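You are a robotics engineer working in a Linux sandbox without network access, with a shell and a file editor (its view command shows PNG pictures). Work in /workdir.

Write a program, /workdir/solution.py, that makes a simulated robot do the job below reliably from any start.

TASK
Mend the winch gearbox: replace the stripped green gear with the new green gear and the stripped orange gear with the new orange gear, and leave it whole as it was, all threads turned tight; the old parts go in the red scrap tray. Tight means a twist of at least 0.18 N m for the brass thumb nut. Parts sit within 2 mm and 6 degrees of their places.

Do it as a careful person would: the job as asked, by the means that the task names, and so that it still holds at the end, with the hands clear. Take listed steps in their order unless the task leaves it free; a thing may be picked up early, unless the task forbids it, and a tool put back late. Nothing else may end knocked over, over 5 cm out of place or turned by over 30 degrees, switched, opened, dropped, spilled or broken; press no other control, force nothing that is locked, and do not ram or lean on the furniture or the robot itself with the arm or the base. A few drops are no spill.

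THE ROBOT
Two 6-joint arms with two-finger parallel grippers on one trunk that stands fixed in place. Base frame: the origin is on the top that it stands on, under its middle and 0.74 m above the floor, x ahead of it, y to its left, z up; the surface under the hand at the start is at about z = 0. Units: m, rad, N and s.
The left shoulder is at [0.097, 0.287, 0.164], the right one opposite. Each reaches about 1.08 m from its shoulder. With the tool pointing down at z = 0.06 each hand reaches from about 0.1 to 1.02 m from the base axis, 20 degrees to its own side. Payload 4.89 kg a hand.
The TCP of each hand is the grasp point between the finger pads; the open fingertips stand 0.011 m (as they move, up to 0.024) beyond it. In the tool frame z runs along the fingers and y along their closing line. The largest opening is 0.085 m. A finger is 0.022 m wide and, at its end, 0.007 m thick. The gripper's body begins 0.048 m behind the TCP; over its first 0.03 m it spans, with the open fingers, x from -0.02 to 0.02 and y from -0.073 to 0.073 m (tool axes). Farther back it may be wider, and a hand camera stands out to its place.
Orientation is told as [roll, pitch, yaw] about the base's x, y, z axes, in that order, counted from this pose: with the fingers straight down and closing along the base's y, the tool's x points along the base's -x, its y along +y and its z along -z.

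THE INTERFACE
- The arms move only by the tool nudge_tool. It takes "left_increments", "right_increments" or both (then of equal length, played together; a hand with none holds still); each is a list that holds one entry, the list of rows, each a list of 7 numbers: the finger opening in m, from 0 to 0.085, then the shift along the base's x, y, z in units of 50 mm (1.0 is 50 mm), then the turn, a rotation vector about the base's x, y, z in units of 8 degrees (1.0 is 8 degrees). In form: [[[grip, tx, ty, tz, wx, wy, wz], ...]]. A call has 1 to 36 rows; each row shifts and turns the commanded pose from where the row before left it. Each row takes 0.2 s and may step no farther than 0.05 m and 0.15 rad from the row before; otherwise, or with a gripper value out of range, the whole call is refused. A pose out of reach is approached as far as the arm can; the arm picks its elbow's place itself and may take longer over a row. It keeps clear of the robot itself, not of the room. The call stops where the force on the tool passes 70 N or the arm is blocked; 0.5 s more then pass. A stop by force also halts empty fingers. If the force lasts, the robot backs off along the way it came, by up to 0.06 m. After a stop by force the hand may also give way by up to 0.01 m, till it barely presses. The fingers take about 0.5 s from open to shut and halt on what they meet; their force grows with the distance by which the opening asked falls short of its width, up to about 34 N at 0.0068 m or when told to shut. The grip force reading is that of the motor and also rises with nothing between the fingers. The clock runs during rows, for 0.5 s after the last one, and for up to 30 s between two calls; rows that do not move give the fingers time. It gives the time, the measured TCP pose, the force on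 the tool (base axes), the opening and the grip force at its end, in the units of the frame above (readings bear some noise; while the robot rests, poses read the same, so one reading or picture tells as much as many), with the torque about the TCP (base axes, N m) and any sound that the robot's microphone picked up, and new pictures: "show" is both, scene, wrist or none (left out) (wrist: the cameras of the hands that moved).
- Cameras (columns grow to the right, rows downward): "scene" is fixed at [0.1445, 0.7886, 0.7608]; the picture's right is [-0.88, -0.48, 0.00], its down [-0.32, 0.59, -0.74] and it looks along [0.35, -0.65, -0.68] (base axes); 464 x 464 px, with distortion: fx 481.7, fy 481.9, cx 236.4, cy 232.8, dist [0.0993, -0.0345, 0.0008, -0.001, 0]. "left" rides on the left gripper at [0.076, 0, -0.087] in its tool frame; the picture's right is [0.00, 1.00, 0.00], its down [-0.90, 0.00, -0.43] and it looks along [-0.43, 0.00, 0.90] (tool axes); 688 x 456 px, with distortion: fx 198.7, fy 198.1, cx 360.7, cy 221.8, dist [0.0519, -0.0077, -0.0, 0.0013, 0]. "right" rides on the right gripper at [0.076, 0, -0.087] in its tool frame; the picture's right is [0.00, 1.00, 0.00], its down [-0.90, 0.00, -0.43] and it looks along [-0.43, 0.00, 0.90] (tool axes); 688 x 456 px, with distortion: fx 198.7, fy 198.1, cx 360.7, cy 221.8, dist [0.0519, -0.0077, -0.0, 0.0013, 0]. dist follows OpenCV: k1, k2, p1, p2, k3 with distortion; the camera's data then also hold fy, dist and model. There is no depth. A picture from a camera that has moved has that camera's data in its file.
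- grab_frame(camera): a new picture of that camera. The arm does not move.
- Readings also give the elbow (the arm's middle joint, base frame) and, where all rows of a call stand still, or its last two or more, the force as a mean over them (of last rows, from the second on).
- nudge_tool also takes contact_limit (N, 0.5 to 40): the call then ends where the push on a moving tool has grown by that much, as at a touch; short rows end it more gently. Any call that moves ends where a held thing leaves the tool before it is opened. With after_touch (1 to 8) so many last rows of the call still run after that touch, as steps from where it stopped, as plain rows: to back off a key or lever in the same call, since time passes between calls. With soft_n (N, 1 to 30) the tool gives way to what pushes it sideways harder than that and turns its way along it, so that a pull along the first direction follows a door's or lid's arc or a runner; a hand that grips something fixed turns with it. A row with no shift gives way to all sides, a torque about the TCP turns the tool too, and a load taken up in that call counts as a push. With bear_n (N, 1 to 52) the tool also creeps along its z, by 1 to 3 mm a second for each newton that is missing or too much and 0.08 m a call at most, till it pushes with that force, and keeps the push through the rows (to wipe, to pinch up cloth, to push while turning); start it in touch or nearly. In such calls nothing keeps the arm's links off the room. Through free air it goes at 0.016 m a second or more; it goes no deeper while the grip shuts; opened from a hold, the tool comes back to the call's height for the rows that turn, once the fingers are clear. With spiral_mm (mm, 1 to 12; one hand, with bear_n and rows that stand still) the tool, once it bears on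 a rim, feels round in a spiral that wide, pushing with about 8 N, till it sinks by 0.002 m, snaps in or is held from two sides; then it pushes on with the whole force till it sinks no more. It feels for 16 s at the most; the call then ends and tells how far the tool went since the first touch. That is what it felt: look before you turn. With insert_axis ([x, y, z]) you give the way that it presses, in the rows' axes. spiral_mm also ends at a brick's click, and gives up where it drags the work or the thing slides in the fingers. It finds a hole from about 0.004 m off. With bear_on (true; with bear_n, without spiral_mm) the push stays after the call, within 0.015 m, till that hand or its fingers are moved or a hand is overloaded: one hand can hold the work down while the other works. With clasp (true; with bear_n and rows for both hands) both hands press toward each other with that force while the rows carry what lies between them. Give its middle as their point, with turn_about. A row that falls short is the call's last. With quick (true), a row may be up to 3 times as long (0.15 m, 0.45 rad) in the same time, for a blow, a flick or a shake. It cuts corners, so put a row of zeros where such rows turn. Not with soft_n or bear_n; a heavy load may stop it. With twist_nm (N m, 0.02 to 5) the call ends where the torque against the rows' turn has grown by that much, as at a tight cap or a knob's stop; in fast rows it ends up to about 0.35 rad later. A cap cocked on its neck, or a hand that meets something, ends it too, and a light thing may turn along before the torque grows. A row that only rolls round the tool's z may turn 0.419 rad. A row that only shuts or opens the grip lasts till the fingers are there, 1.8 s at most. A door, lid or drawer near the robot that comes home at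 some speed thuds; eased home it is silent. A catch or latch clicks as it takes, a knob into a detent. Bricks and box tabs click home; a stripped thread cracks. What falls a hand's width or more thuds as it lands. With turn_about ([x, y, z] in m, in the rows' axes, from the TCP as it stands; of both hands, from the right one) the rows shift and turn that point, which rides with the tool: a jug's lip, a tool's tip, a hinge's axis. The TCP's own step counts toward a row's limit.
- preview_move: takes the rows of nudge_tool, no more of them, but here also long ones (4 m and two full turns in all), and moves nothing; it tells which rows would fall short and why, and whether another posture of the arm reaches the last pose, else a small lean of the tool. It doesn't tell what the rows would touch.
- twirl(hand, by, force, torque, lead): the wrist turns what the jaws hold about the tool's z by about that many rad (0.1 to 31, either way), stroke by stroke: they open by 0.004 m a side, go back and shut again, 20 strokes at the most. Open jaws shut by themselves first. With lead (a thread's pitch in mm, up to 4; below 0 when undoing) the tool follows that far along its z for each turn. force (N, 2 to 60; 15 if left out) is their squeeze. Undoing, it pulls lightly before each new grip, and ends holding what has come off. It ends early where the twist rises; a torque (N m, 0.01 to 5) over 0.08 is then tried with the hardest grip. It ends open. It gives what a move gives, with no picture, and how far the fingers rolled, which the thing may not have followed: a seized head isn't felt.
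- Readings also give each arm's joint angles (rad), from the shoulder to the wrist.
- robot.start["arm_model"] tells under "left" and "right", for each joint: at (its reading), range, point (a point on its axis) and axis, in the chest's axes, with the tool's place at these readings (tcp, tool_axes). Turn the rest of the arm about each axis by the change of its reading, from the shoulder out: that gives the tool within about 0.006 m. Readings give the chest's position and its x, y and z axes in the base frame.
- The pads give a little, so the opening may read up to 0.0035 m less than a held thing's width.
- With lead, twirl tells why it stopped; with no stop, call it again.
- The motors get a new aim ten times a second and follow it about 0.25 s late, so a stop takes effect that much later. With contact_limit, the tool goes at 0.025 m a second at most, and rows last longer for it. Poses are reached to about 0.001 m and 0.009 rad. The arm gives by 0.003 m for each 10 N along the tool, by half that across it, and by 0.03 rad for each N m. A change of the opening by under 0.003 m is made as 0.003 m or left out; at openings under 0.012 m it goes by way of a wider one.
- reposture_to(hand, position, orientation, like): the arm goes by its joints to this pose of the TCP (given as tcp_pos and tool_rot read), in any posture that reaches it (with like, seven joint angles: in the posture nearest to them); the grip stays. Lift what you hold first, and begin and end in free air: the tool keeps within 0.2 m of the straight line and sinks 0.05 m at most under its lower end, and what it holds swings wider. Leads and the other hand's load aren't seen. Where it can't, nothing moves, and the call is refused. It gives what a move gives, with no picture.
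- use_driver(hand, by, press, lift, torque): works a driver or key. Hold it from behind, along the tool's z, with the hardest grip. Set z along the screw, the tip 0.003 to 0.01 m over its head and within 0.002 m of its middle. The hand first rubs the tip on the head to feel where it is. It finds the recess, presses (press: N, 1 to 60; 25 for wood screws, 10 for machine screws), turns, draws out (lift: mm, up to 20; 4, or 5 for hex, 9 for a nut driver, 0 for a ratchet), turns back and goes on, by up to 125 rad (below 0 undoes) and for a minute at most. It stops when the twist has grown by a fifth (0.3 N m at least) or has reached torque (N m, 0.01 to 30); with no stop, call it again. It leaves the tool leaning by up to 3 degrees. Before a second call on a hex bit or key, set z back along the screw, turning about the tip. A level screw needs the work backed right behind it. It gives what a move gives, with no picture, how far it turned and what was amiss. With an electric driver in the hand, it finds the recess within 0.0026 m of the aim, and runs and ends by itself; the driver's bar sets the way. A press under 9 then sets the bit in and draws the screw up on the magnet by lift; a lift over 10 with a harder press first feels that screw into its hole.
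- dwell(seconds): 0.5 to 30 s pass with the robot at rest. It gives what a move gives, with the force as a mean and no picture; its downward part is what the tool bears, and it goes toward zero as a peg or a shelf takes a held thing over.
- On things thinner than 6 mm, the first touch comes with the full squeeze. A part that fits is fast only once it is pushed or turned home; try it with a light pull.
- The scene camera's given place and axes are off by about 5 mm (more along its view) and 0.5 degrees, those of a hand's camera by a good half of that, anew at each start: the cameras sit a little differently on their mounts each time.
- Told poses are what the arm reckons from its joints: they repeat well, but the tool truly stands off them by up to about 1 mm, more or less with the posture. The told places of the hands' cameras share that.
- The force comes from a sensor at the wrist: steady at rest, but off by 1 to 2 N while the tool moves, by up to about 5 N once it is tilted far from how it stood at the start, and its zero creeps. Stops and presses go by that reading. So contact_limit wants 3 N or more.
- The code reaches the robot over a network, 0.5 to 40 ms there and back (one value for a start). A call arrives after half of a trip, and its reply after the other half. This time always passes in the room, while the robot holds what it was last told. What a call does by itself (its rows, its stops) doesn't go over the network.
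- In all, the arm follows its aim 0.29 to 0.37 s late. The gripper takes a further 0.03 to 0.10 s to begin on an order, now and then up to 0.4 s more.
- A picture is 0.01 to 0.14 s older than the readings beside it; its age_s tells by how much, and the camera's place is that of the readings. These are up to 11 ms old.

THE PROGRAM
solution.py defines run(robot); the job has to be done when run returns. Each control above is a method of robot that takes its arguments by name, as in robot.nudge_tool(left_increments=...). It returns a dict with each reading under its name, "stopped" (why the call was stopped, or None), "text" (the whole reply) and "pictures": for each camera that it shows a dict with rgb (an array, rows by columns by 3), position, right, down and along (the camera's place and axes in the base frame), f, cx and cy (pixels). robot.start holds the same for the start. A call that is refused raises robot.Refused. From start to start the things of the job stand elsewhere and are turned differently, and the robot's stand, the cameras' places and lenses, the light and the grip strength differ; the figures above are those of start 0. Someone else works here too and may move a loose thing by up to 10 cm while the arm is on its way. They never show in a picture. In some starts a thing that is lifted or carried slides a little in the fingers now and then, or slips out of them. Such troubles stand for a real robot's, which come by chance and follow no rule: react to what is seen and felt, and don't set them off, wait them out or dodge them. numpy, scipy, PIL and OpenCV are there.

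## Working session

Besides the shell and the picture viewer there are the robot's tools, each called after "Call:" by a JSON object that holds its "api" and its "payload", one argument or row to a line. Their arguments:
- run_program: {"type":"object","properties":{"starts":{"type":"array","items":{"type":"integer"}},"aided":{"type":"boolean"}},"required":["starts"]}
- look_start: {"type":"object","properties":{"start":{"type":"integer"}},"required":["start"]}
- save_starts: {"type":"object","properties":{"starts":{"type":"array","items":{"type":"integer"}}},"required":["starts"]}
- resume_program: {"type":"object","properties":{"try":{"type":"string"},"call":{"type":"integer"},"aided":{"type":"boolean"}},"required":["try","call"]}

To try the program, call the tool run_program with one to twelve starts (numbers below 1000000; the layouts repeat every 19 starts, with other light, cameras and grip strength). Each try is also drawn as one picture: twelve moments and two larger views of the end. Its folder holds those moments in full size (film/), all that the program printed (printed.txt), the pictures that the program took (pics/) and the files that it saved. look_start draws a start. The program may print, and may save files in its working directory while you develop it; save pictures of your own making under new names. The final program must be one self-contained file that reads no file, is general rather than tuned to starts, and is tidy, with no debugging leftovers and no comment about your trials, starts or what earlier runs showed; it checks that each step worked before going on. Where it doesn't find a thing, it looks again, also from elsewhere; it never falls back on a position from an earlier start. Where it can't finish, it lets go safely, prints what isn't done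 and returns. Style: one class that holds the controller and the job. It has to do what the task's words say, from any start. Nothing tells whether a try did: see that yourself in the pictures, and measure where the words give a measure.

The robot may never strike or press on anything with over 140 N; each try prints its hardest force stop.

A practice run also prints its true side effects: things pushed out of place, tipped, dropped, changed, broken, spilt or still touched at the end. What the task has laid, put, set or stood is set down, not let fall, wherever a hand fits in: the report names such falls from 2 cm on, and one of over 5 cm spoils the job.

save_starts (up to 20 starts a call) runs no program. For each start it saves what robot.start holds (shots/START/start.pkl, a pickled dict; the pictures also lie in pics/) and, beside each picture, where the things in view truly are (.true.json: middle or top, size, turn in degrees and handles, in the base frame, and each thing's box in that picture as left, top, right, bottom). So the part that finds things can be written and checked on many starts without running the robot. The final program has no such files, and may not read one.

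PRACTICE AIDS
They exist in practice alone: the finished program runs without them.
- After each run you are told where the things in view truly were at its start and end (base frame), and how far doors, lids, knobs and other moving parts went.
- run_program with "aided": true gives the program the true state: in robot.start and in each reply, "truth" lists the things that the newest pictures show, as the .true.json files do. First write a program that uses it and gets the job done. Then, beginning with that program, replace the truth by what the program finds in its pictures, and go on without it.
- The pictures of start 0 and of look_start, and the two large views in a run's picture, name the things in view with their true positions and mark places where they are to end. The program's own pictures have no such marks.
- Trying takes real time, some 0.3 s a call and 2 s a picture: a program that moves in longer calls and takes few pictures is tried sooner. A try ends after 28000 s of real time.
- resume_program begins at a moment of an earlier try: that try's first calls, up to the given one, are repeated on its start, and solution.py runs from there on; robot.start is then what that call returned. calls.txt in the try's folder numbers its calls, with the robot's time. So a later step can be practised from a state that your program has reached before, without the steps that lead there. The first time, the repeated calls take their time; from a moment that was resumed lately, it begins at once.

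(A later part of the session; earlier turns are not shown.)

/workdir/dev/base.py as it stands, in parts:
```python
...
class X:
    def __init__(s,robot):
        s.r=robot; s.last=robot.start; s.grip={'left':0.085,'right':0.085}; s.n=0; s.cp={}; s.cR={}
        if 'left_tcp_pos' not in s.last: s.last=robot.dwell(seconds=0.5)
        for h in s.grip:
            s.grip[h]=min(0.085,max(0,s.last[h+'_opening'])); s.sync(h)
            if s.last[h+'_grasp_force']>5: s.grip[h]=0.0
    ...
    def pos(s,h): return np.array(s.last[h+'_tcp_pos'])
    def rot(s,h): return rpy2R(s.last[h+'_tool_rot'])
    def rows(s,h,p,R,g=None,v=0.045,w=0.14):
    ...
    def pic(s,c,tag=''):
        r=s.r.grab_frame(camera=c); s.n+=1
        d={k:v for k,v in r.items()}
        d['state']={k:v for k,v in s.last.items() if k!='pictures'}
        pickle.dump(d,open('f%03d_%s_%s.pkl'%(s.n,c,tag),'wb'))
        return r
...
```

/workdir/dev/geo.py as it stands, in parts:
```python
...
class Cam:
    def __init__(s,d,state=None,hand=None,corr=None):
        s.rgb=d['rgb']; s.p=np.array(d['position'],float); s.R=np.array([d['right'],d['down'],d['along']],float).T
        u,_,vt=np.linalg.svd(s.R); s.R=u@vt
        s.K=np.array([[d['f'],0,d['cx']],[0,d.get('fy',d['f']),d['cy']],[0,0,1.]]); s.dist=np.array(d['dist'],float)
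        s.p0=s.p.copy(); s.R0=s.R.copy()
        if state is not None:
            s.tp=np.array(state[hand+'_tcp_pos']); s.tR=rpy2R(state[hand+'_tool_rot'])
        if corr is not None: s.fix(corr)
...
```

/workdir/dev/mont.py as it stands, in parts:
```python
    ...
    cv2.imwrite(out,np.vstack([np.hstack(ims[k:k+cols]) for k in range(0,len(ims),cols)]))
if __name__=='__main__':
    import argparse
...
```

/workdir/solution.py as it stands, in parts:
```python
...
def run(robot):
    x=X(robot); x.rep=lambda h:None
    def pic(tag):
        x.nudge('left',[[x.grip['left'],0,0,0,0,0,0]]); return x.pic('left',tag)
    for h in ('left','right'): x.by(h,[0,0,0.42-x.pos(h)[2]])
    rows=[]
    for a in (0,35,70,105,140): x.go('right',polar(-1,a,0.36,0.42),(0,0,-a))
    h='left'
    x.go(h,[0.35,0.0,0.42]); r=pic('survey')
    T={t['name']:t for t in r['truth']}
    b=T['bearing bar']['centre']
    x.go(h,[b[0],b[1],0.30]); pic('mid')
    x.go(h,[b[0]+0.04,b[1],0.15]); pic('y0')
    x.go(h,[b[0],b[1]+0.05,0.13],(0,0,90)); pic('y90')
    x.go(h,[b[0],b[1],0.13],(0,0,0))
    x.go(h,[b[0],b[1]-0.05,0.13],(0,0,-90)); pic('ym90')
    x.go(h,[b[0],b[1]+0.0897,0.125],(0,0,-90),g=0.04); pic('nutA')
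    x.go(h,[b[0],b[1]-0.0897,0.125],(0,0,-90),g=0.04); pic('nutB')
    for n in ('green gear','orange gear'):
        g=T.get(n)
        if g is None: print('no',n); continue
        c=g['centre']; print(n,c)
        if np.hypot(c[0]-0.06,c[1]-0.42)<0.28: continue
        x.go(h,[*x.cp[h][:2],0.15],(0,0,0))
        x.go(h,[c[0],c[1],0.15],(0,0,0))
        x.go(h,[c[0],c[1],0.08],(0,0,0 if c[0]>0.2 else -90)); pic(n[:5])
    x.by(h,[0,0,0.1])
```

View /tmp/m.png

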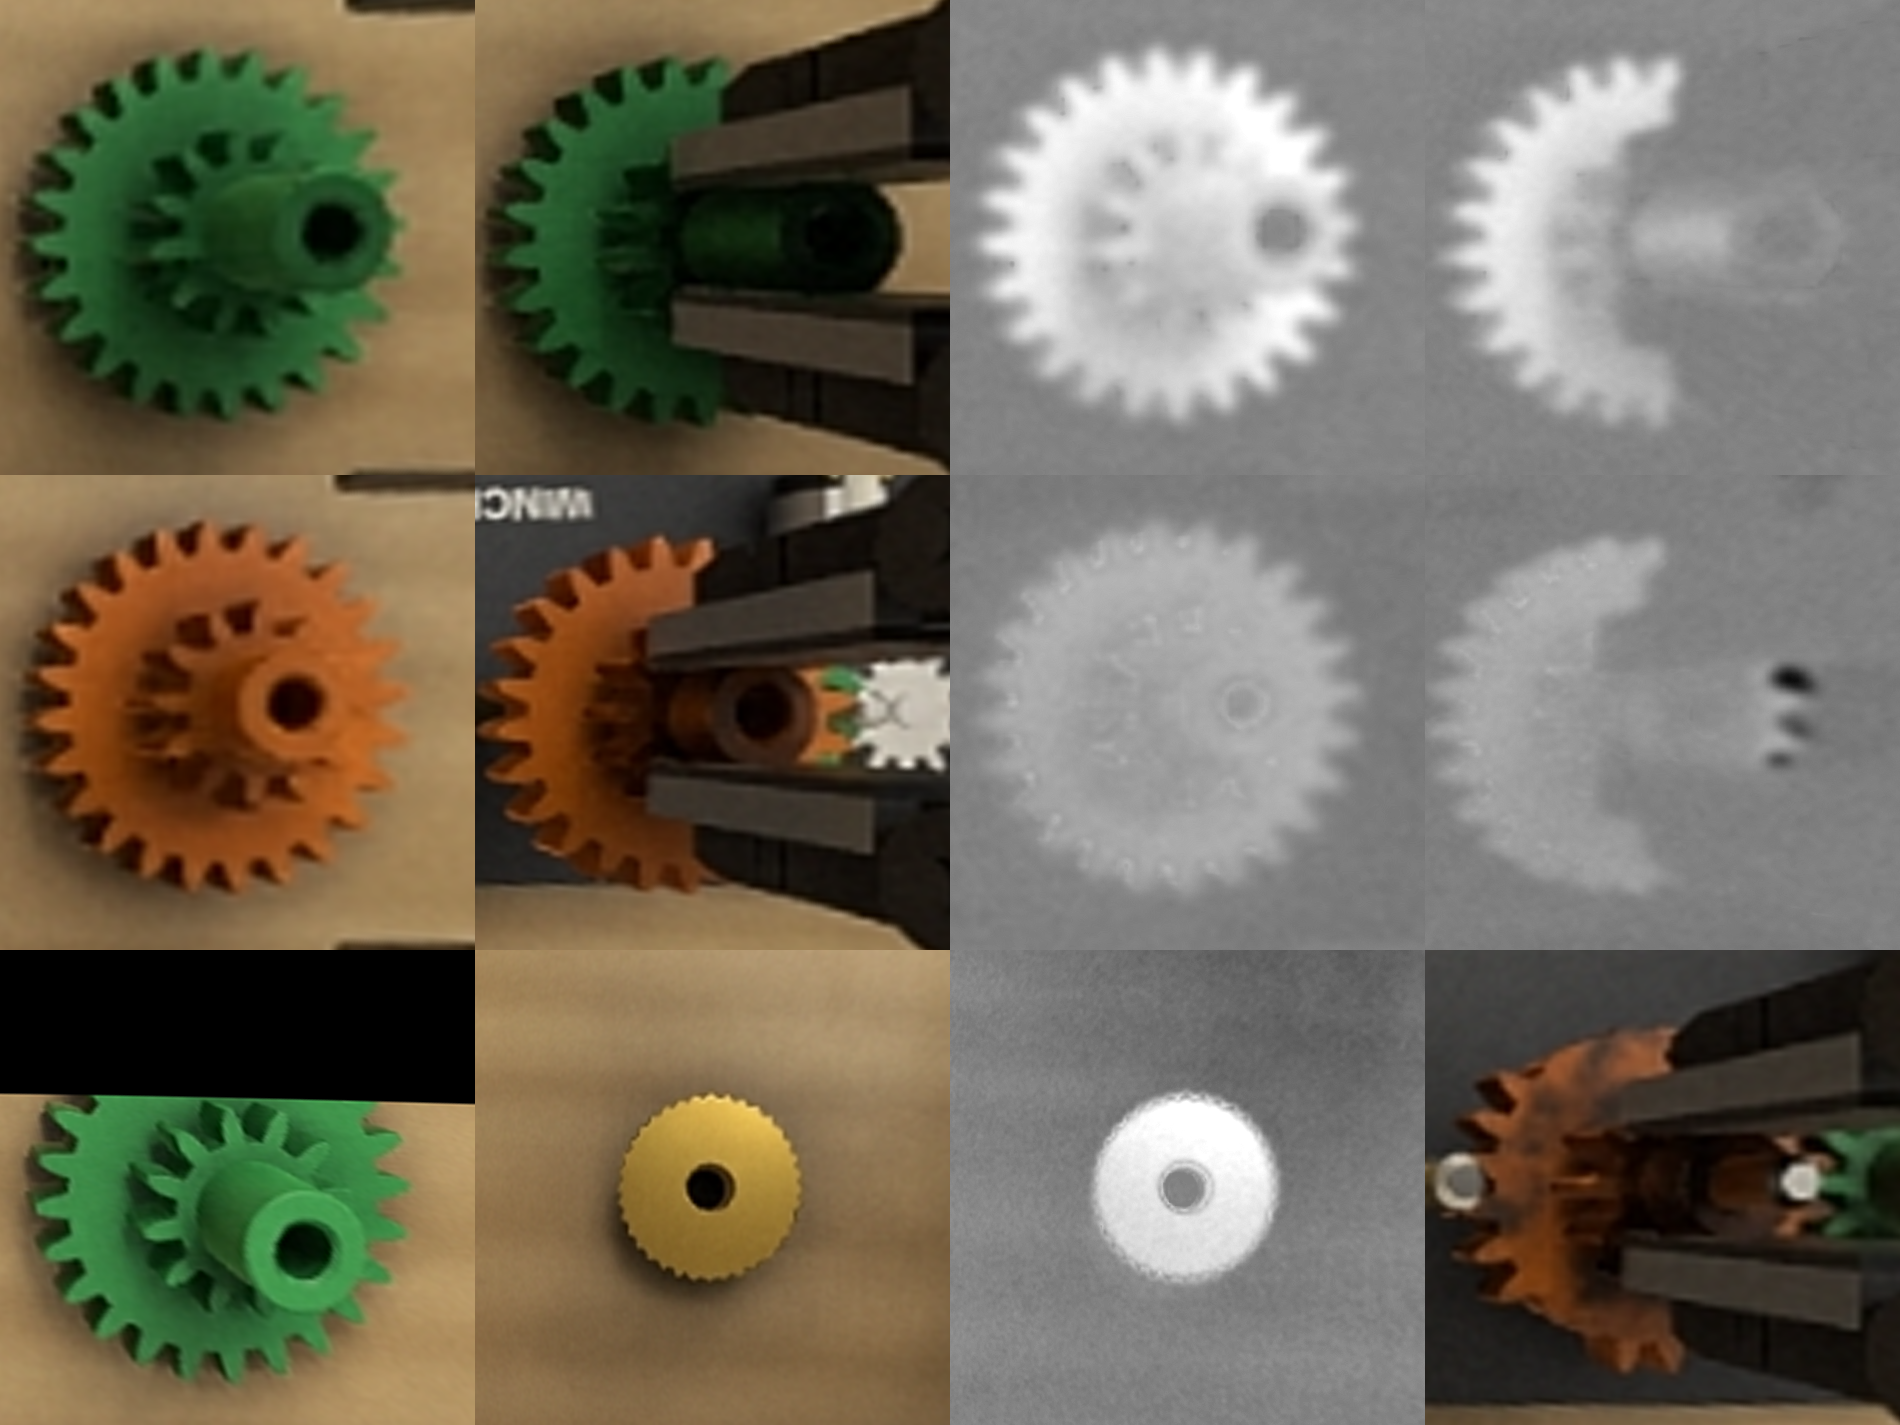

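```bash
cd /workdir; cat > dev/vis.py <<'E'
from types import SimpleNamespace
import cv2, numpy as np
from scipy.optimize import least_squares
from scipy.spatial.transform import Rotation

LIGHT = np.array([1.0, 1.0, 1.0]) / 3
DARK = np.array([-1.0, 0.0, 0.0])
GREEN = np.array([-0.72, 1.0, -0.28])
ORANGE = np.array([1.0, -0.5, -0.5])
BLUE = np.array([-0.6, -0.3, 0.6])
BRASS = np.array([0.0, 1.0, -1.0])
RED = np.array([0.7, -0.7, 0.0])

def frame(pose):
    """4x4 matrix of [x, y, z, tilt about x, tilt about y, spin]; the tilts are in the parent's axes."""
    matrix = np.eye(4)
    matrix[:3, :3] = Rotation.from_rotvec([pose[3], pose[4], 0]).as_matrix() @ Rotation.from_euler("z", pose[5]).as_matrix()
    matrix[:3, 3] = pose[:3]
    return matrix

def apply(matrix, points):
    return np.asarray(points) @ matrix[:3, :3].T + matrix[:3, 3]

def edge(corners, tint, count, wall=0.0):
    """Outline rows (point, outward normal, wall height, tint) along a line that has the face on its left."""
    corners = np.asarray(corners, float)
    lengths = np.r_[0, np.cumsum(np.linalg.norm(np.diff(corners, axis=0), axis=1))]
    along = (np.arange(count) + 0.5) / count * lengths[-1]
    points = np.column_stack([np.interp(along, lengths, corners[:, k]) for k in range(3)])
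    way = np.diff(corners, axis=0)[np.searchsorted(lengths, along) - 1]
    normals = np.column_stack([way[:, 1], -way[:, 0], np.zeros(count)])
    normals /= np.linalg.norm(normals, axis=1, keepdims=True)
    return np.column_stack([points, normals, np.full(count, wall), np.tile(tint, (count, 1))])

def circle(x, y, z, radius, tint, count, wall=0.0):
    angles = np.linspace(0, 2 * np.pi, count + 1)
    radius = radius / np.cos(np.pi / count)
    return edge(np.column_stack([x + radius * np.cos(angles), y + radius * np.sin(angles), np.full(count + 1, z)]), tint, count, wall)

def rectangle(x0, x1, y0, y1, z, tint, count, wall=0.0):
    return edge([[x0, y0, z], [x1, y0, z], [x1, y1, z], [x0, y1, z], [x0, y0, z]], tint, count, wall)

def teeth(tint, root=0.0211, tip=0.0255, wr=0.30, wt=0.08):
    pitch = 2 * np.pi / 24
    shape = [(-wr, root), (-wt, tip), (wt, tip), (wr, root)]
    corners = [[r * np.cos((k + a) * pitch), r * np.sin((k + a) * pitch), 0.008] for k in range(24) for a, r in shape]
    return edge(corners + corners[:1], tint, 240)

class V:
    def project(self, view, points, mount=None):
        camera = view.hand @ (self.mount if mount is None else mount)
        local = (points - camera[:3, 3]) @ camera[:3, :3]
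        depth = np.maximum(local[..., 2], 1e-3)
        x, y = local[..., 0] / depth, local[..., 1] / depth
        r2 = np.minimum(x * x + y * y, 6.0)
        k1, k2, p1, p2, k3 = view.lens["dist"]
        radial = 1 + r2 * (k1 + r2 * (k2 + r2 * k3))
        u = x * radial + 2 * p1 * x * y + p2 * (r2 + 2 * x * x)
        v = y * radial + p1 * (r2 + 2 * y * y) + 2 * p2 * x * y
        return np.stack([view.lens["f"] * u + view.lens["cx"], view.lens["fy"] * v + view.lens["cy"]], -1)

    def visible(self, view, points):
        pixels = self.project(view, points)
        seen = np.all((pixels > 3) & (pixels < np.array(view.rgb.shape[1::-1]) - 4), -1)
        eye = self.mount[:3, 3]
        ray = apply(np.linalg.inv(view.hand), points) - eye
        tip = -np.interp(view.opening, [0.025, 0.052, 0.085], [0.0237, 0.0205, 0.0107])
        for side in (-0.012, 0.012):
            share = (side - eye[0]) / np.maximum(ray[..., 0], 1e-6)
            y, z = np.abs(eye[1] + share * ray[..., 1]), eye[2] + share * ray[..., 2] - tip
            finger = (z > -0.002) & (y > view.opening / 2 - 0.001) & (y < view.opening / 2 + 0.012 + 1.1 * z)
            seen &= (share > 1) | ~(finger | (z > 0.055))
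        return seen

    def sample(self, view, pixels):
        return cv2.remap(view.rgb, pixels.astype(np.float32), None, cv2.INTER_LINEAR, borderMode=cv2.BORDER_REPLICATE)

    def silhouette(self, view, outline, matrix):
        """The outline's points in its own frame, moved to the foot of every wall that faces the camera."""
        eye = apply(np.linalg.inv(matrix) @ view.hand, self.mount[:3, 3])
        facing = np.sum((eye - outline[:, :3]) * outline[:, 3:6], 1) > 0
        return outline[:, :3] - np.outer(facing * outline[:, 6], [0, 0, 1])

    def contrast(self, view, outline, matrix, shifts, gap):
        points = apply(matrix, self.silhouette(view, outline, matrix)) + shifts[:, None]
        step = gap * outline[:, 3:6] @ matrix[:3, :3].T
        change = self.sample(view, self.project(view, points - step)) - self.sample(view, self.project(view, points + step))
        return np.sum(change * outline[:, 7:], -1), self.visible(view, points)

    def scan(self, view, outline, pose, reach, step, spins=(0.0,), parent=np.eye(4)):
        xs, ys = (np.arange(-r, r + 1e-9, step) for r in np.broadcast_to(reach, 2))
        shifts = np.array([[x, y, 0] for x in xs for y in ys])
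        best = (-np.inf, None)
        for spin in spins:
            turned = np.add(pose, [0, 0, 0, 0, 0, spin])
            change, seen = self.contrast(view, outline, parent @ frame(turned), shifts @ parent[:3, :3].T, step)
            scores = np.sum(np.clip(change / 0.15, -1, 1) * seen, 1) / np.maximum(seen.sum(1), 0.4 * len(outline))
            k = scores.argmax()
            if scores[k] > best[0]:
                best = (scores[k], turned + np.r_[shifts[k], 0, 0, 0])
        return best

    def edges(self, view, outline, matrix, reach):
        local = self.silhouette(view, outline, matrix)
        points = apply(matrix, local)
        pixels = self.project(view, points)
        outward = outline[:, 3:6] @ matrix[:3, :3].T
        across = self.project(view, points + 1e-4 * np.cross(matrix[:3, 2], outward)) - pixels
        normals = across[:, ::-1] * [1, -1] / np.linalg.norm(across, axis=1, keepdims=True)
        normals *= np.sign(np.sum(normals * (self.project(view, points + 1e-4 * outward) - pixels), 1))[:, None]
        offsets = np.arange(-reach - 1, reach + 1.01, 0.5)
        profile = self.sample(view, pixels[:, None] + offsets[:, None] * normals[:, None])
        drop = profile[:, :-2] - profile[:, 2:]
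        strength = np.linalg.norm(drop, axis=2)
        left, middle, right = strength[:, :-2], strength[:, 1:-1], strength[:, 2:]
        usable = (middle > left) & (middle >= right) & (middle > 0.03) & (np.sum(drop[:, 1:-1] * outline[:, None, 7:], 2) > 0.008)
        offsets = offsets[2:-2] + 0.25 * (right - left) / np.maximum(2 * middle - left - right, 1e-9)
        merit = usable * np.sqrt(middle) * np.exp(-0.5 * (offsets / reach) ** 2)
        rows, best = np.arange(len(points)), merit.argmax(1)
        keep = usable[rows, best] & self.visible(view, points)
        return local[keep], normals[keep], (pixels + offsets[rows, best, None] * normals)[keep], keep

    def fit(self, views, outline, pose, slack, parent=np.eye(4), mount_slack=np.zeros(6), reaches=(3.0, 2.0, 1.5)):
        slack = np.r_[slack, mount_slack]
        free, first, change = slack > 0, self.mount, np.zeros(12)
        def unpack(values):
            change[free] = values * slack[free]
            return parent @ frame(pose + change[:6]), first @ frame(change[6:])
        def misses(values):
            matrix, mount = unpack(values)
            return np.concatenate([np.sum((self.project(view, apply(matrix, local), mount) - pixels) * normals, 1)
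                                   for view, (local, normals, pixels, _) in zip(views, found)] + [values * 0.5])
        values = np.zeros(free.sum())
        for reach in reaches:
            matrix, self.mount = unpack(values)
            found = [self.edges(view, outline, matrix, reach) for view in views]
            values = least_squares(misses, values, loss="cauchy", f_scale=reach / 4, max_nfev=15).x
        matrix, self.mount = unpack(values)
        self.found, self.res = found, misses(values)
        seen = sum(self.visible(view, apply(matrix, outline[:, :3])).sum() for view in views)
        return pose + change[:6], np.sum(np.abs(self.res[:-len(values)]) < 0.6) / max(seen, 0.25 * len(outline))

import pickle, glob
def load(f, white=None):
    d = pickle.load(open(glob.glob(f)[0], 'rb')); h, c = list(d['pictures'].items())[0]; s = d['state']
    hand = np.eye(4); hand[:3, :3] = Rotation.from_euler('xyz', s[h + '_tool_rot']).as_matrix(); hand[:3, 3] = s[h + '_tcp_pos']
    cam = np.eye(4); cam[:3, :3] = Rotation.from_matrix(np.column_stack([c['right'], c['down'], c['along']])).as_matrix(); cam[:3, 3] = c['position']
    v = SimpleNamespace(raw=c['rgb'], rgb=cv2.GaussianBlur(c['rgb'].astype('f4'), (0, 0), 0.6), lens=c, hand=hand, opening=s[h + '_opening'], told=np.linalg.inv(hand) @ cam, truth={t['name']: t for t in d.get('truth', [])})
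    if white is not None: v.rgb /= white
    return v
def draw(s, v, outline, matrix, z=3, pad=12):
    im = cv2.resize(v.raw, None, fx=z, fy=z, interpolation=cv2.INTER_CUBIC)
    P = apply(matrix, s.silhouette(v, outline, matrix)); uv = s.project(v, P); ok = s.visible(v, P)
    for p, k in zip(uv, ok): cv2.circle(im, tuple(np.int32(((p + 0.5) * z - 0.5) * 16)), 14, (0, 255, 255) if k else (255, 0, 255), -1, cv2.LINE_AA, 4)
    a = np.maximum((uv.min(0) - pad) * z, 0).astype(int); b = ((uv.max(0) + pad) * z).astype(int)
    return im[a[1]:b[1], a[0]:b[0]]
def sheet(ims, W=1900, p='/tmp/m.png'):
    rows = [[]]
    for i in ims:
        if i.size == 0: continue
        if sum(j.shape[1] for j in rows[-1]) + i.shape[1] > W and rows[-1]: rows.append([])
        rows[-1].append(i[:, :W])
    out = []
    for r in rows:
        h = max(i.shape[0] for i in r); o = np.hstack([cv2.copyMakeBorder(i, 0, h - i.shape[0], 0, 0, 0) for i in r]); out.append(cv2.copyMakeBorder(o, 0, 0, 0, W - o.shape[1], 0))
    cv2.imwrite(p, np.vstack(out)[:, :, ::-1])
E
cat > /tmp/a.py <<'E'
import sys,time; sys.path.insert(0,'dev')
from vis import *
np.set_printoptions(precision=4,suppress=True,linewidth=200)
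D0=dict(pu=0.118,pv0=-0.041,pv1=0.063,pz=0.006,su=0.1085,sv0=-0.032,sv1=0.053,sr=0.004,sz=0.007,nu=0.0897,nr=0.0122,nz=0.086,br=0.0032,bw=0.015,bz=0.071,p0=0.0232,pp=0.0362,hr=0.0035)
def model(D):
    d=SimpleNamespace(**D)
    parts=[rectangle(-d.pu,d.pu,d.pv0,d.pv1,d.pz,DARK,120,d.pz)]
    parts+=[circle(a*d.su,b,d.sz,d.sr,LIGHT,8) for a in(-1,1) for b in (d.sv0,d.sv1)]
    parts+=[circle(a*d.nu,0,d.nz,d.nr,BRASS,28,0.015) for a in(-1,1)]
    parts+=[circle(a*d.nu,0,d.nz,d.br,-BRASS,10) for a in(-1,1)]
    parts+=[edge([[-a*0.075,-a*d.bw,d.bz],[a*0.075,-a*d.bw,d.bz]],-BRASS,24,0.005) for a in(-1,1)]
    return np.vstack(parts)
if __name__=='__main__':
  ims=[]
  for r in sorted(glob.glob('runs/012_*')):
    s=V(); v=load(r+'/f001*'); s.mount=v.told
    g=np.stack(np.meshgrid(np.arange(0.1,0.45,0.005),np.arange(-0.4,0.4,0.005),[0.]),-1)[:,:,0]
    white=np.median(s.sample(v,s.project(v,g)).reshape(-1,3),0); v.rgb/=white
    t=time.process_time()
    sc,p=s.scan(v,rectangle(-.118,.118,-.052,.052,0.006,DARK,24),[0.33,0,0,0,0,0],(0.2,0.35),0.01,np.radians(np.arange(0,180,6)))
    M=model(D0); c=[]
    for flip in (0,np.pi):
        q=p+[0,0,0,0,0,flip]; q[:3]=apply(frame(q),[0,-0.011,0]); c.append(s.scan(v,M[::2],q,0.012,0.003,np.radians([-4,-2,0,2,4])))
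    sc2,p=max(c,key=lambda a:a[0]); t1=time.process_time()-t
    p,q=s.fit([v],M,p,[.01,.01,0,0,0,.05])
    print(r,'%.2f'%sc,[round(a[0],2) for a in c],p,'q %.2f'%q,v.truth['bearing bar']['centre'],'t %.1f'%t1)
    vs=[v]+[load(r+'/f00%d*'%k,white) for k in range(2,8)]
    t=time.process_time()
    p,q=s.fit(vs[:2],M,p,[.01,.01,0,0,0,.05],mount_slack=[.004]*3+[.005]*3,reaches=(4,3,2))
    p,q=s.fit(vs[:5],M,p,[.01,.01,0,0,0,.05],mount_slack=[.004]*3+[.005]*3,reaches=(10,7,5,3,2,1.5))
    e=np.linalg.inv(v.told)@s.mount
    print('   cal',p[[0,1,5]],'q %.2f'%q,'mount',s.mount[:3,3],np.degrees(Rotation.from_matrix(e[:3,:3]).as_rotvec()),'t %.1f'%(time.process_time()-t))
    pickle.dump((s.mount,p,white),open(r+'/cal.pk','wb'))
    print('   per view mm',*['%s %.2f'%(np.round((a-p)[[0,1,5]]*[1e3,1e3,57.3],2),b) for a,b in (s.fit([w],M,p,[.01,.01,0,0,0,.05]) for w in vs)])
    if r[-2:] in ('35',): ims+=[draw(s,w,M,frame(p)) for w in vs[2:]]
  sheet(ims)
E
python /tmp/a.py; cp /tmp/a.py dev/t_cal.py
```

```text
runs/012_start23 0.96 [np.float64(0.95), np.float64(0.48)] [0.2763 0.0325 0.     0.     0.     1.5633] q 0.61 [0.28, 0.034, 0.076] t 0.4
   cal [0.2797 0.035  1.582 ] q 0.64 mount [-0.0731 -0.0006  0.0791] [-0.1942  0.5943 -0.4463] t 0.4
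   per view mm [ 0.09 -0.27 -0.  ] 0.77 [0.25 0.15 0.03] 0.79 [-0.13  0.07  0.06] 0.58 [-0.01 -0.25  0.01] 0.54 [-0.02 -0.   -0.12] 0.53 [ 1.62 -0.75 -0.01] 0.54 [-0.47  0.06 -0.12] 0.54
runs/012_start30 0.96 [np.float64(0.94), np.float64(0.49)] [ 0.328  -0.0139  0.      0.      0.      1.5706] q 0.83 [0.33, -0.016, 0.076] t 0.5
   cal [ 0.3289 -0.0156  1.5774] q 0.68 mount [-0.0749 -0.0008  0.084 ] [ 0.0501  0.1073 -0.4252] t 0.4
   per view mm [ 0.06 -0.48  0.09] 0.81 [0.18 0.12 0.02] 0.82 [-0.09  0.15  0.07] 0.61 [-0.05 -0.26 -0.05] 0.68 [-0.05  0.26 -0.12] 0.55 [ 2.21 -0.17  0.5 ] 0.47 [-0.19  0.64 -0.07] 0.58
runs/012_start35 0.97 [np.float64(0.94), np.float64(0.52)] [ 0.329  -0.0181  0.      0.      0.      1.5687] q 0.78 [0.33, -0.015, 0.076] t 0.3
   cal [ 0.329  -0.0156  1.5676] q 0.70 mount [-0.0792  0.0027  0.0892] [-0.255  -0.006   0.0554] t 0.4
   per view mm [ 0.1  -0.54  0.02] 0.84 [ 0.2  -0.01  0.06] 0.85 [-0.06  0.14  0.09] 0.63 [-0.04 -0.28 -0.08] 0.67 [-0.1   0.02 -0.15] 0.55 [ 0.35 -0.46  0.21] 0.55 [ 0.27  0.8  -0.12] 0.56
runs/012_start41 0.92 [np.float64(0.96), np.float64(0.5)] [ 0.2736 -0.0677  0.      0.      0.      1.5729] q 0.67 [0.28, -0.065, 0.076] t 0.3
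   cal [ 0.2782 -0.065   1.5634] q 0.64 mount [-0.0756  0.0008  0.0859] [-0.458  -0.0569  0.5126] t 0.4
   per view mm [0.09 0.03 0.08] 0.68 [ 0.29 -0.36 -0.02] 0.80 [-0.27  0.08  0.03] 0.59 [-0.06  0.01  0.04] 0.57 [ 0.04  0.55 -0.05] 0.55 [-0.45 -0.25  0.09] 0.52 [ 0.69  0.59 -0.06] 0.55
runs/012_start48 0.92 [np.float64(0.93), np.float64(0.49)] [ 0.2811 -0.1205  0.      0.      0.      1.5684] q 0.74 [0.28, -0.115, 0.076] t 0.3
   cal [ 0.28   -0.1157  1.5674] q 0.69 mount [-0.079   0.0002  0.0882] [-0.1659  0.4075  0.2672] t 0.4
   per view mm [-0.    0.15  0.01] 0.78 [0.14 0.18 0.11] 0.82 [-0.05 -0.08  0.05] 0.61 [-0.04  0.13 -0.06] 0.55 [-0.01  0.5  -0.06] 0.61 [-0.69 -0.81  0.05] 0.64 [-0.14  0.34 -0.02] 0.56
runs/012_start51 0.94 [np.float64(0.96), np.float64(0.47)] [0.2737 0.0356 0.     0.     0.     1.5688] q 0.67 [0.28, 0.034, 0.076] t 0.3
   cal [0.2783 0.0349 1.58  ] q 0.66 mount [-0.0764 -0.0009  0.0897] [-0.4937  0.2542 -0.6872] t 0.4
   per view mm [ 0.17 -0.08  0.08] 0.80 [0.11 0.39 0.07] 0.76 [-0.12 -0.01 -0.01] 0.62 [-0.02 -0.06  0.02] 0.56 [0.01 0.96 0.02] 0.57 [ 2.32 -0.42  0.3 ] 0.62 [-0.5   0.5  -0.02] 0.55
```

View /tmp/m.png

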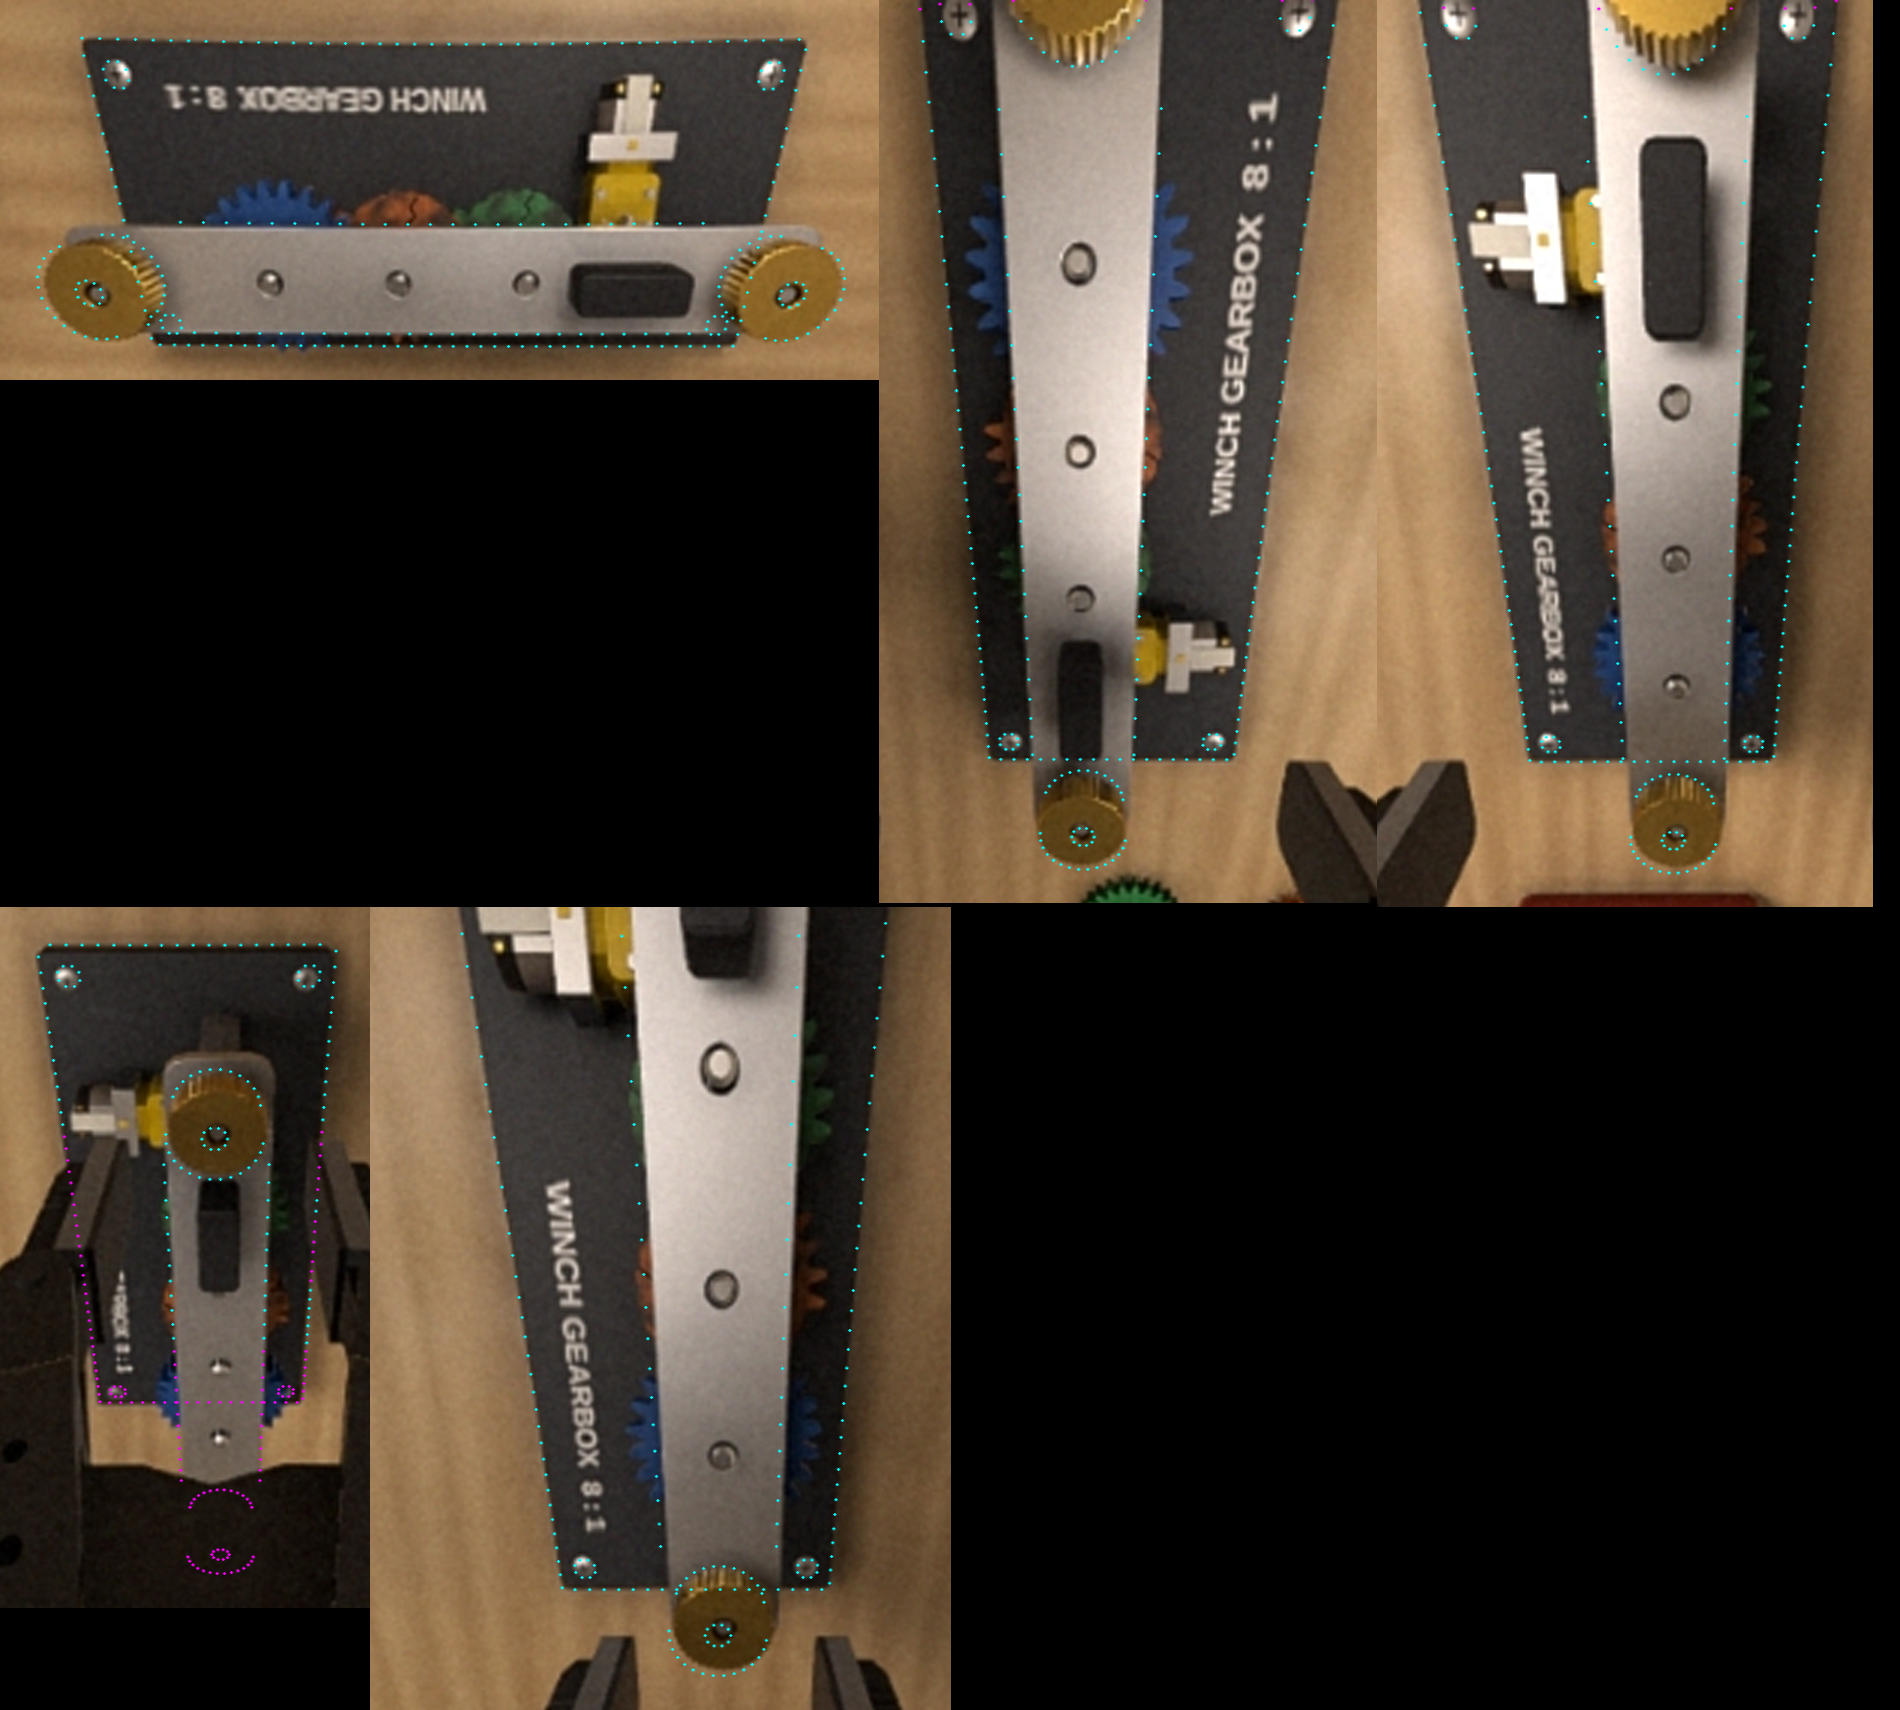

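```bash
cd /workdir; cat > /tmp/b.py <<'E'
import sys,time; sys.path.insert(0,'dev')
from vis import *
from t_cal import model,D0
np.set_printoptions(precision=4,suppress=True,linewidth=200)
keys=[k for k in D0 if k not in('p0','pp','hr')]
S=[]
for r in sorted(glob.glob('runs/012_*')):
    s=V(); s.mount,s.p,w=pickle.load(open(r+'/cal.pk','rb')); s.vs=[load(r+'/f00%d*'%k,w) for k in range(1,8)]; s.name=r; S.append(s)
D=dict(D0)
TILT=float(sys.argv[1])
for it,reach in enumerate((3,3,2,2,1.5)):
    M=model(D)
    for s in S:
        s.p,s.q=s.fit(s.vs,M,s.p,[.01,.01,0,TILT,TILT,.05],mount_slack=[.004]*3+[.005]*3,reaches=(reach,reach))
        s.F=s.found; s.dz=[s.silhouette(v,M,frame(s.p))[:,2]<M[:,2] for v in s.vs]
    def res(x):
        d=dict(D); d.update({k:D[k]+x[i]*1e-3 for i,k in enumerate(keys)}); M=model(d); out=[]
        for j,s in enumerate(S):
            y=x[len(keys)+11*j:][:11]*1e-3; mat=frame(s.p+[y[0],y[1],0,y[2]*(TILT>0),y[3]*(TILT>0),y[4]]); mo=s.mount@frame(y[5:])
            for v,(loc,n,px,keep),dz in zip(s.vs,s.F,s.dz):
                P=M[:,:3]-np.outer(dz*M[:,6],[0,0,1])
                out.append(np.sum((s.project(v,apply(mat,P[keep]),mo)-px)*n,1))
        return np.concatenate(out+[x*0.05,[(d['nz']-0.086)*1e5]])
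    x=least_squares(res,np.zeros(len(keys)+11*len(S)),loss='cauchy',f_scale=0.5,max_nfev=8).x
    D.update({k:D[k]+x[i]*1e-3 for i,k in enumerate(keys)})
    for j,s in enumerate(S):
        y=x[len(keys)+11*j:][:11]*1e-3; s.p=s.p+[y[0],y[1],0,y[2]*(TILT>0),y[3]*(TILT>0),y[4]]; s.mount=s.mount@frame(y[5:])
    print(it,{k:round(float(D[k])*1e3,2) for k in keys},np.median(np.abs(res(x*0))))
M=model(D)
for s in S:
    e=np.linalg.inv(s.vs[0].told)@s.mount
    print(s.name,s.p,'q %.2f'%s.q,s.mount[:3,3],np.degrees(Rotation.from_matrix(e[:3,:3]).as_rotvec()))
    print('   per view mm',*['%s'%(np.round((a-s.p)[[0,1,5]]*[1e3,1e3,57.3],2)) for a,b in (s.fit([w],M,s.p,[.01,.01,0,0,0,.05]) for w in s.vs)])
    pickle.dump((s.mount,s.p,pickle.load(open(s.name+'/cal.pk','rb'))[2]),open(s.name+'/cal2.pk','wb'))
E
python /tmp/b.py 0;python /tmp/b.py 0.01
```

```text
0 {'pu': 117.13, 'pv0': -39.7, 'pv1': 63.71, 'pz': 8.06, 'su': 107.32, 'sv0': -30.0, 'sv1': 54.06, 'sr': 4.01, 'sz': 9.32, 'nu': 89.47, 'nr': 11.72, 'nz': 85.85, 'br': 2.6, 'bw': 14.92, 'bz': 70.56} 0.19315231805876337
1 {'pu': 117.12, 'pv0': -39.69, 'pv1': 63.73, 'pz': 8.22, 'su': 107.34, 'sv0': -29.97, 'sv1': 54.08, 'sr': 4.05, 'sz': 9.39, 'nu': 89.47, 'nr': 11.7, 'nz': 86.04, 'br': 2.36, 'bw': 14.92, 'bz': 70.53} 0.22019753706604123
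2 {'pu': 117.15, 'pv0': -39.69, 'pv1': 63.76, 'pz': 8.09, 'su': 107.35, 'sv0': -29.96, 'sv1': 54.09, 'sr': 4.05, 'sz': 9.31, 'nu': 89.41, 'nr': 11.73, 'nz': 86.01, 'br': 2.38, 'bw': 14.94, 'bz': 70.34} 0.2081068585123127
3 {'pu': 117.14, 'pv0': -39.69, 'pv1': 63.76, 'pz': 8.1, 'su': 107.35, 'sv0': -29.96, 'sv1': 54.09, 'sr': 4.05, 'sz': 9.32, 'nu': 89.4, 'nr': 11.74, 'nz': 86.0, 'br': 2.38, 'bw': 14.94, 'bz': 70.34} 0.20645389667754677
4 {'pu': 117.08, 'pv0': -39.67, 'pv1': 63.73, 'pz': 8.37, 'su': 107.33, 'sv0': -29.95, 'sv1': 54.07, 'sr': 4.05, 'sz': 9.54, 'nu': 89.39, 'nr': 11.84, 'nz': 86.0, 'br': 2.42, 'bw': 14.93, 'bz': 70.56} 0.194930226099164
runs/012_start23 [0.2807 0.0348 0.     0.     0.     1.572 ] q 0.83 [-0.0726 -0.0002  0.0799] [-0.1222  0.3163  0.0579]
   per view mm [0.04 0.02 0.05] [ 0.01 -0.26  0.03] [-0.04  0.11  0.05] [0.01 0.07 0.04] [ 0.02  0.28 -0.06] [-0.09 -0.01 -0.1 ] [-0.01 -0.17 -0.03]
runs/012_start30 [ 0.3299 -0.0154  0.      0.      0.      1.5706] q 0.84 [-0.0747 -0.0016  0.0849] [0.054  0.1415 0.0025]
   per view mm [-0.13 -0.06  0.09] [ 0.09  0.04 -0.  ] [-0.01  0.13  0.09] [ 0.01 -0.04 -0.06] [-0.1  -0.12 -0.05] [0.06 0.05 0.01] [ 0.05 -0.04 -0.01]
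runs/012_start35 [ 0.3299 -0.0153  0.      0.      0.      1.5714] q 0.84 [-0.0789  0.0016  0.0899] [-0.2398  0.2743 -0.0936]
   per view mm [-0.03 -0.08  0.05] [-0.    0.18  0.11] [0.05 0.09 0.13] [-0.02  0.05  0.02] [-0.03  0.24 -0.09] [-0.16 -0.1  -0.16] [ 0.03  0.02 -0.06]
runs/012_start41 [ 0.2795 -0.065   0.      0.      0.      1.5724] q 0.81 [-0.0742  0.0009  0.0863] [-0.2779  0.0937  0.0238]
   per view mm [ 0.16 -0.28  0.03] [-0.15 -0.06 -0.02] [-0.01  0.12  0.03] [-0.01  0.1   0.02] [-0.14  0.49 -0.02] [-0.06 -0.04 -0.1 ] [ 0.14 -0.15 -0.08]
runs/012_start48 [ 0.2808 -0.1157  0.      0.      0.      1.5719] q 0.83 [-0.0786  0.0007  0.0891] [-0.0987  0.3911  0.0132]
   per view mm [ 0.13 -0.31 -0.06] [-0.14  0.06  0.06] [0.   0.02 0.03] [-0.    0.06 -0.02] [ 0.12  0.18 -0.05] [-0.19 -0.21 -0.07] [-0.07  0.06  0.  ]
runs/012_start51 [0.2793 0.0347 0.     0.     0.     1.5692] q 0.85 [-0.0755  0.0002  0.0905] [-0.3759 -0.1753 -0.146 ]
   per view mm [ 0.17 -0.28  0.  ] [-0.22 -0.08  0.05] [ 0.03 -0.08  0.  ] [-0.03  0.12 -0.01] [-0.01  0.    0.  ] [0.1  0.07 0.04] [0.   0.24 0.01]
0 {'pu': 117.17, 'pv0': -39.88, 'pv1': 63.63, 'pz': 8.38, 'su': 107.42, 'sv0': -30.14, 'sv1': 54.01, 'sr': 4.02, 'sz': 9.57, 'nu': 89.6, 'nr': 11.81, 'nz': 86.0, 'br': 2.69, 'bw': 14.95, 'bz': 70.67} 0.19546426745553155
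1 {'pu': 117.2, 'pv0': -39.74, 'pv1': 63.76, 'pz': 8.25, 'su': 107.43, 'sv0': -30.02, 'sv1': 54.12, 'sr': 4.04, 'sz': 9.39, 'nu': 89.58, 'nr': 11.73, 'nz': 86.0, 'br': 2.37, 'bw': 14.95, 'bz': 70.6} 0.20468855818980425
2 {'pu': 117.2, 'pv0': -39.78, 'pv1': 63.73, 'pz': 8.2, 'su': 107.42, 'sv0': -30.04, 'sv1': 54.08, 'sr': 4.05, 'sz': 9.38, 'nu': 89.55, 'nr': 11.73, 'nz': 86.0, 'br': 2.38, 'bw': 14.95, 'bz': 70.53} 0.19564221823270253
3 {'pu': 117.21, 'pv0': -39.78, 'pv1': 63.74, 'pz': 8.2, 'su': 107.42, 'sv0': -30.03, 'sv1': 54.09, 'sr': 4.05, 'sz': 9.4, 'nu': 89.55, 'nr': 11.74, 'nz': 86.0, 'br': 2.38, 'bw': 14.95, 'bz': 70.54} 0.19336924138725423
4 {'pu': 117.17, 'pv0': -39.77, 'pv1': 63.72, 'pz': 8.34, 'su': 107.42, 'sv0': -30.01, 'sv1': 54.07, 'sr': 4.05, 'sz': 9.5, 'nu': 89.53, 'nr': 11.79, 'nz': 86.0, 'br': 2.4, 'bw': 14.94, 'bz': 70.65} 0.1887772332297666
runs/012_start23 [0.2806 0.0348 0.     0.0028 0.0013 1.572 ] q 0.83 [-0.0726 -0.0002  0.0801] [-0.1224  0.3135  0.0593]
   per view mm [0.04 0.02 0.05] [ 0.02 -0.18  0.08] [-0.02  0.14  0.07] [0.   0.   0.03] [ 0.02  0.13 -0.07] [-0.08 -0.   -0.1 ] [-0.   -0.28 -0.03]
runs/012_start30 [ 0.3298 -0.0154  0.      0.0019  0.0013  1.5704] q 0.84 [-0.0747 -0.0016  0.0851] [0.0551 0.142  0.0108]
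   per view mm [-0.15 -0.03  0.12] [0.08 0.05 0.  ] [-0.01  0.12  0.09] [ 0.01 -0.03 -0.05] [-0.09 -0.15 -0.05] [0.05 0.03 0.01] [ 0.07 -0.01 -0.01]
runs/012_start35 [ 0.3298 -0.0154  0.      0.0022  0.0001  1.5713] q 0.84 [-0.079   0.0016  0.0901] [-0.2398  0.2762 -0.0829]
   per view mm [-0.02  0.03  0.06] [0.   0.24 0.13] [0.04 0.02 0.12] [-0.01 -0.03  0.  ] [-0.02  0.18 -0.12] [-0.17 -0.1  -0.14] [ 0.03 -0.03 -0.07]
runs/012_start41 [ 0.2794 -0.0651  0.      0.003   0.0027  1.5724] q 0.82 [-0.0741  0.0009  0.0866] [-0.2583  0.0954  0.0256]
   per view mm [ 0.1  -0.22  0.02] [-0.13 -0.01  0.02] [0.02 0.11 0.06] [-0.01 -0.01  0.01] [-0.15  0.35 -0.03] [-0.04  0.01 -0.12] [ 0.13 -0.14 -0.08]
runs/012_start48 [ 0.2808 -0.1157  0.      0.0019 -0.0013  1.5716] q 0.83 [-0.0787  0.0006  0.0891] [-0.1137  0.3957  0.0255]
   per view mm [ 0.12 -0.23 -0.04] [-0.08  0.13  0.13] [-0.01  0.02  0.06] [ 0.    0.08 -0.01] [ 0.13  0.14 -0.05] [-0.2  -0.19 -0.07] [-0.07  0.02 -0.  ]
runs/012_start51 [0.2792 0.0347 0.     0.0015 0.0013 1.5692] q 0.85 [-0.0755  0.0002  0.0907] [-0.3753 -0.1852 -0.1462]
   per view mm [ 0.15 -0.25 -0.01] [-0.22 -0.07  0.06] [ 0.03 -0.05  0.01] [-0.03  0.17 -0.01] [-0.    0.02 -0.  ] [0.09 0.07 0.03] [0.   0.25 0.01]
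```

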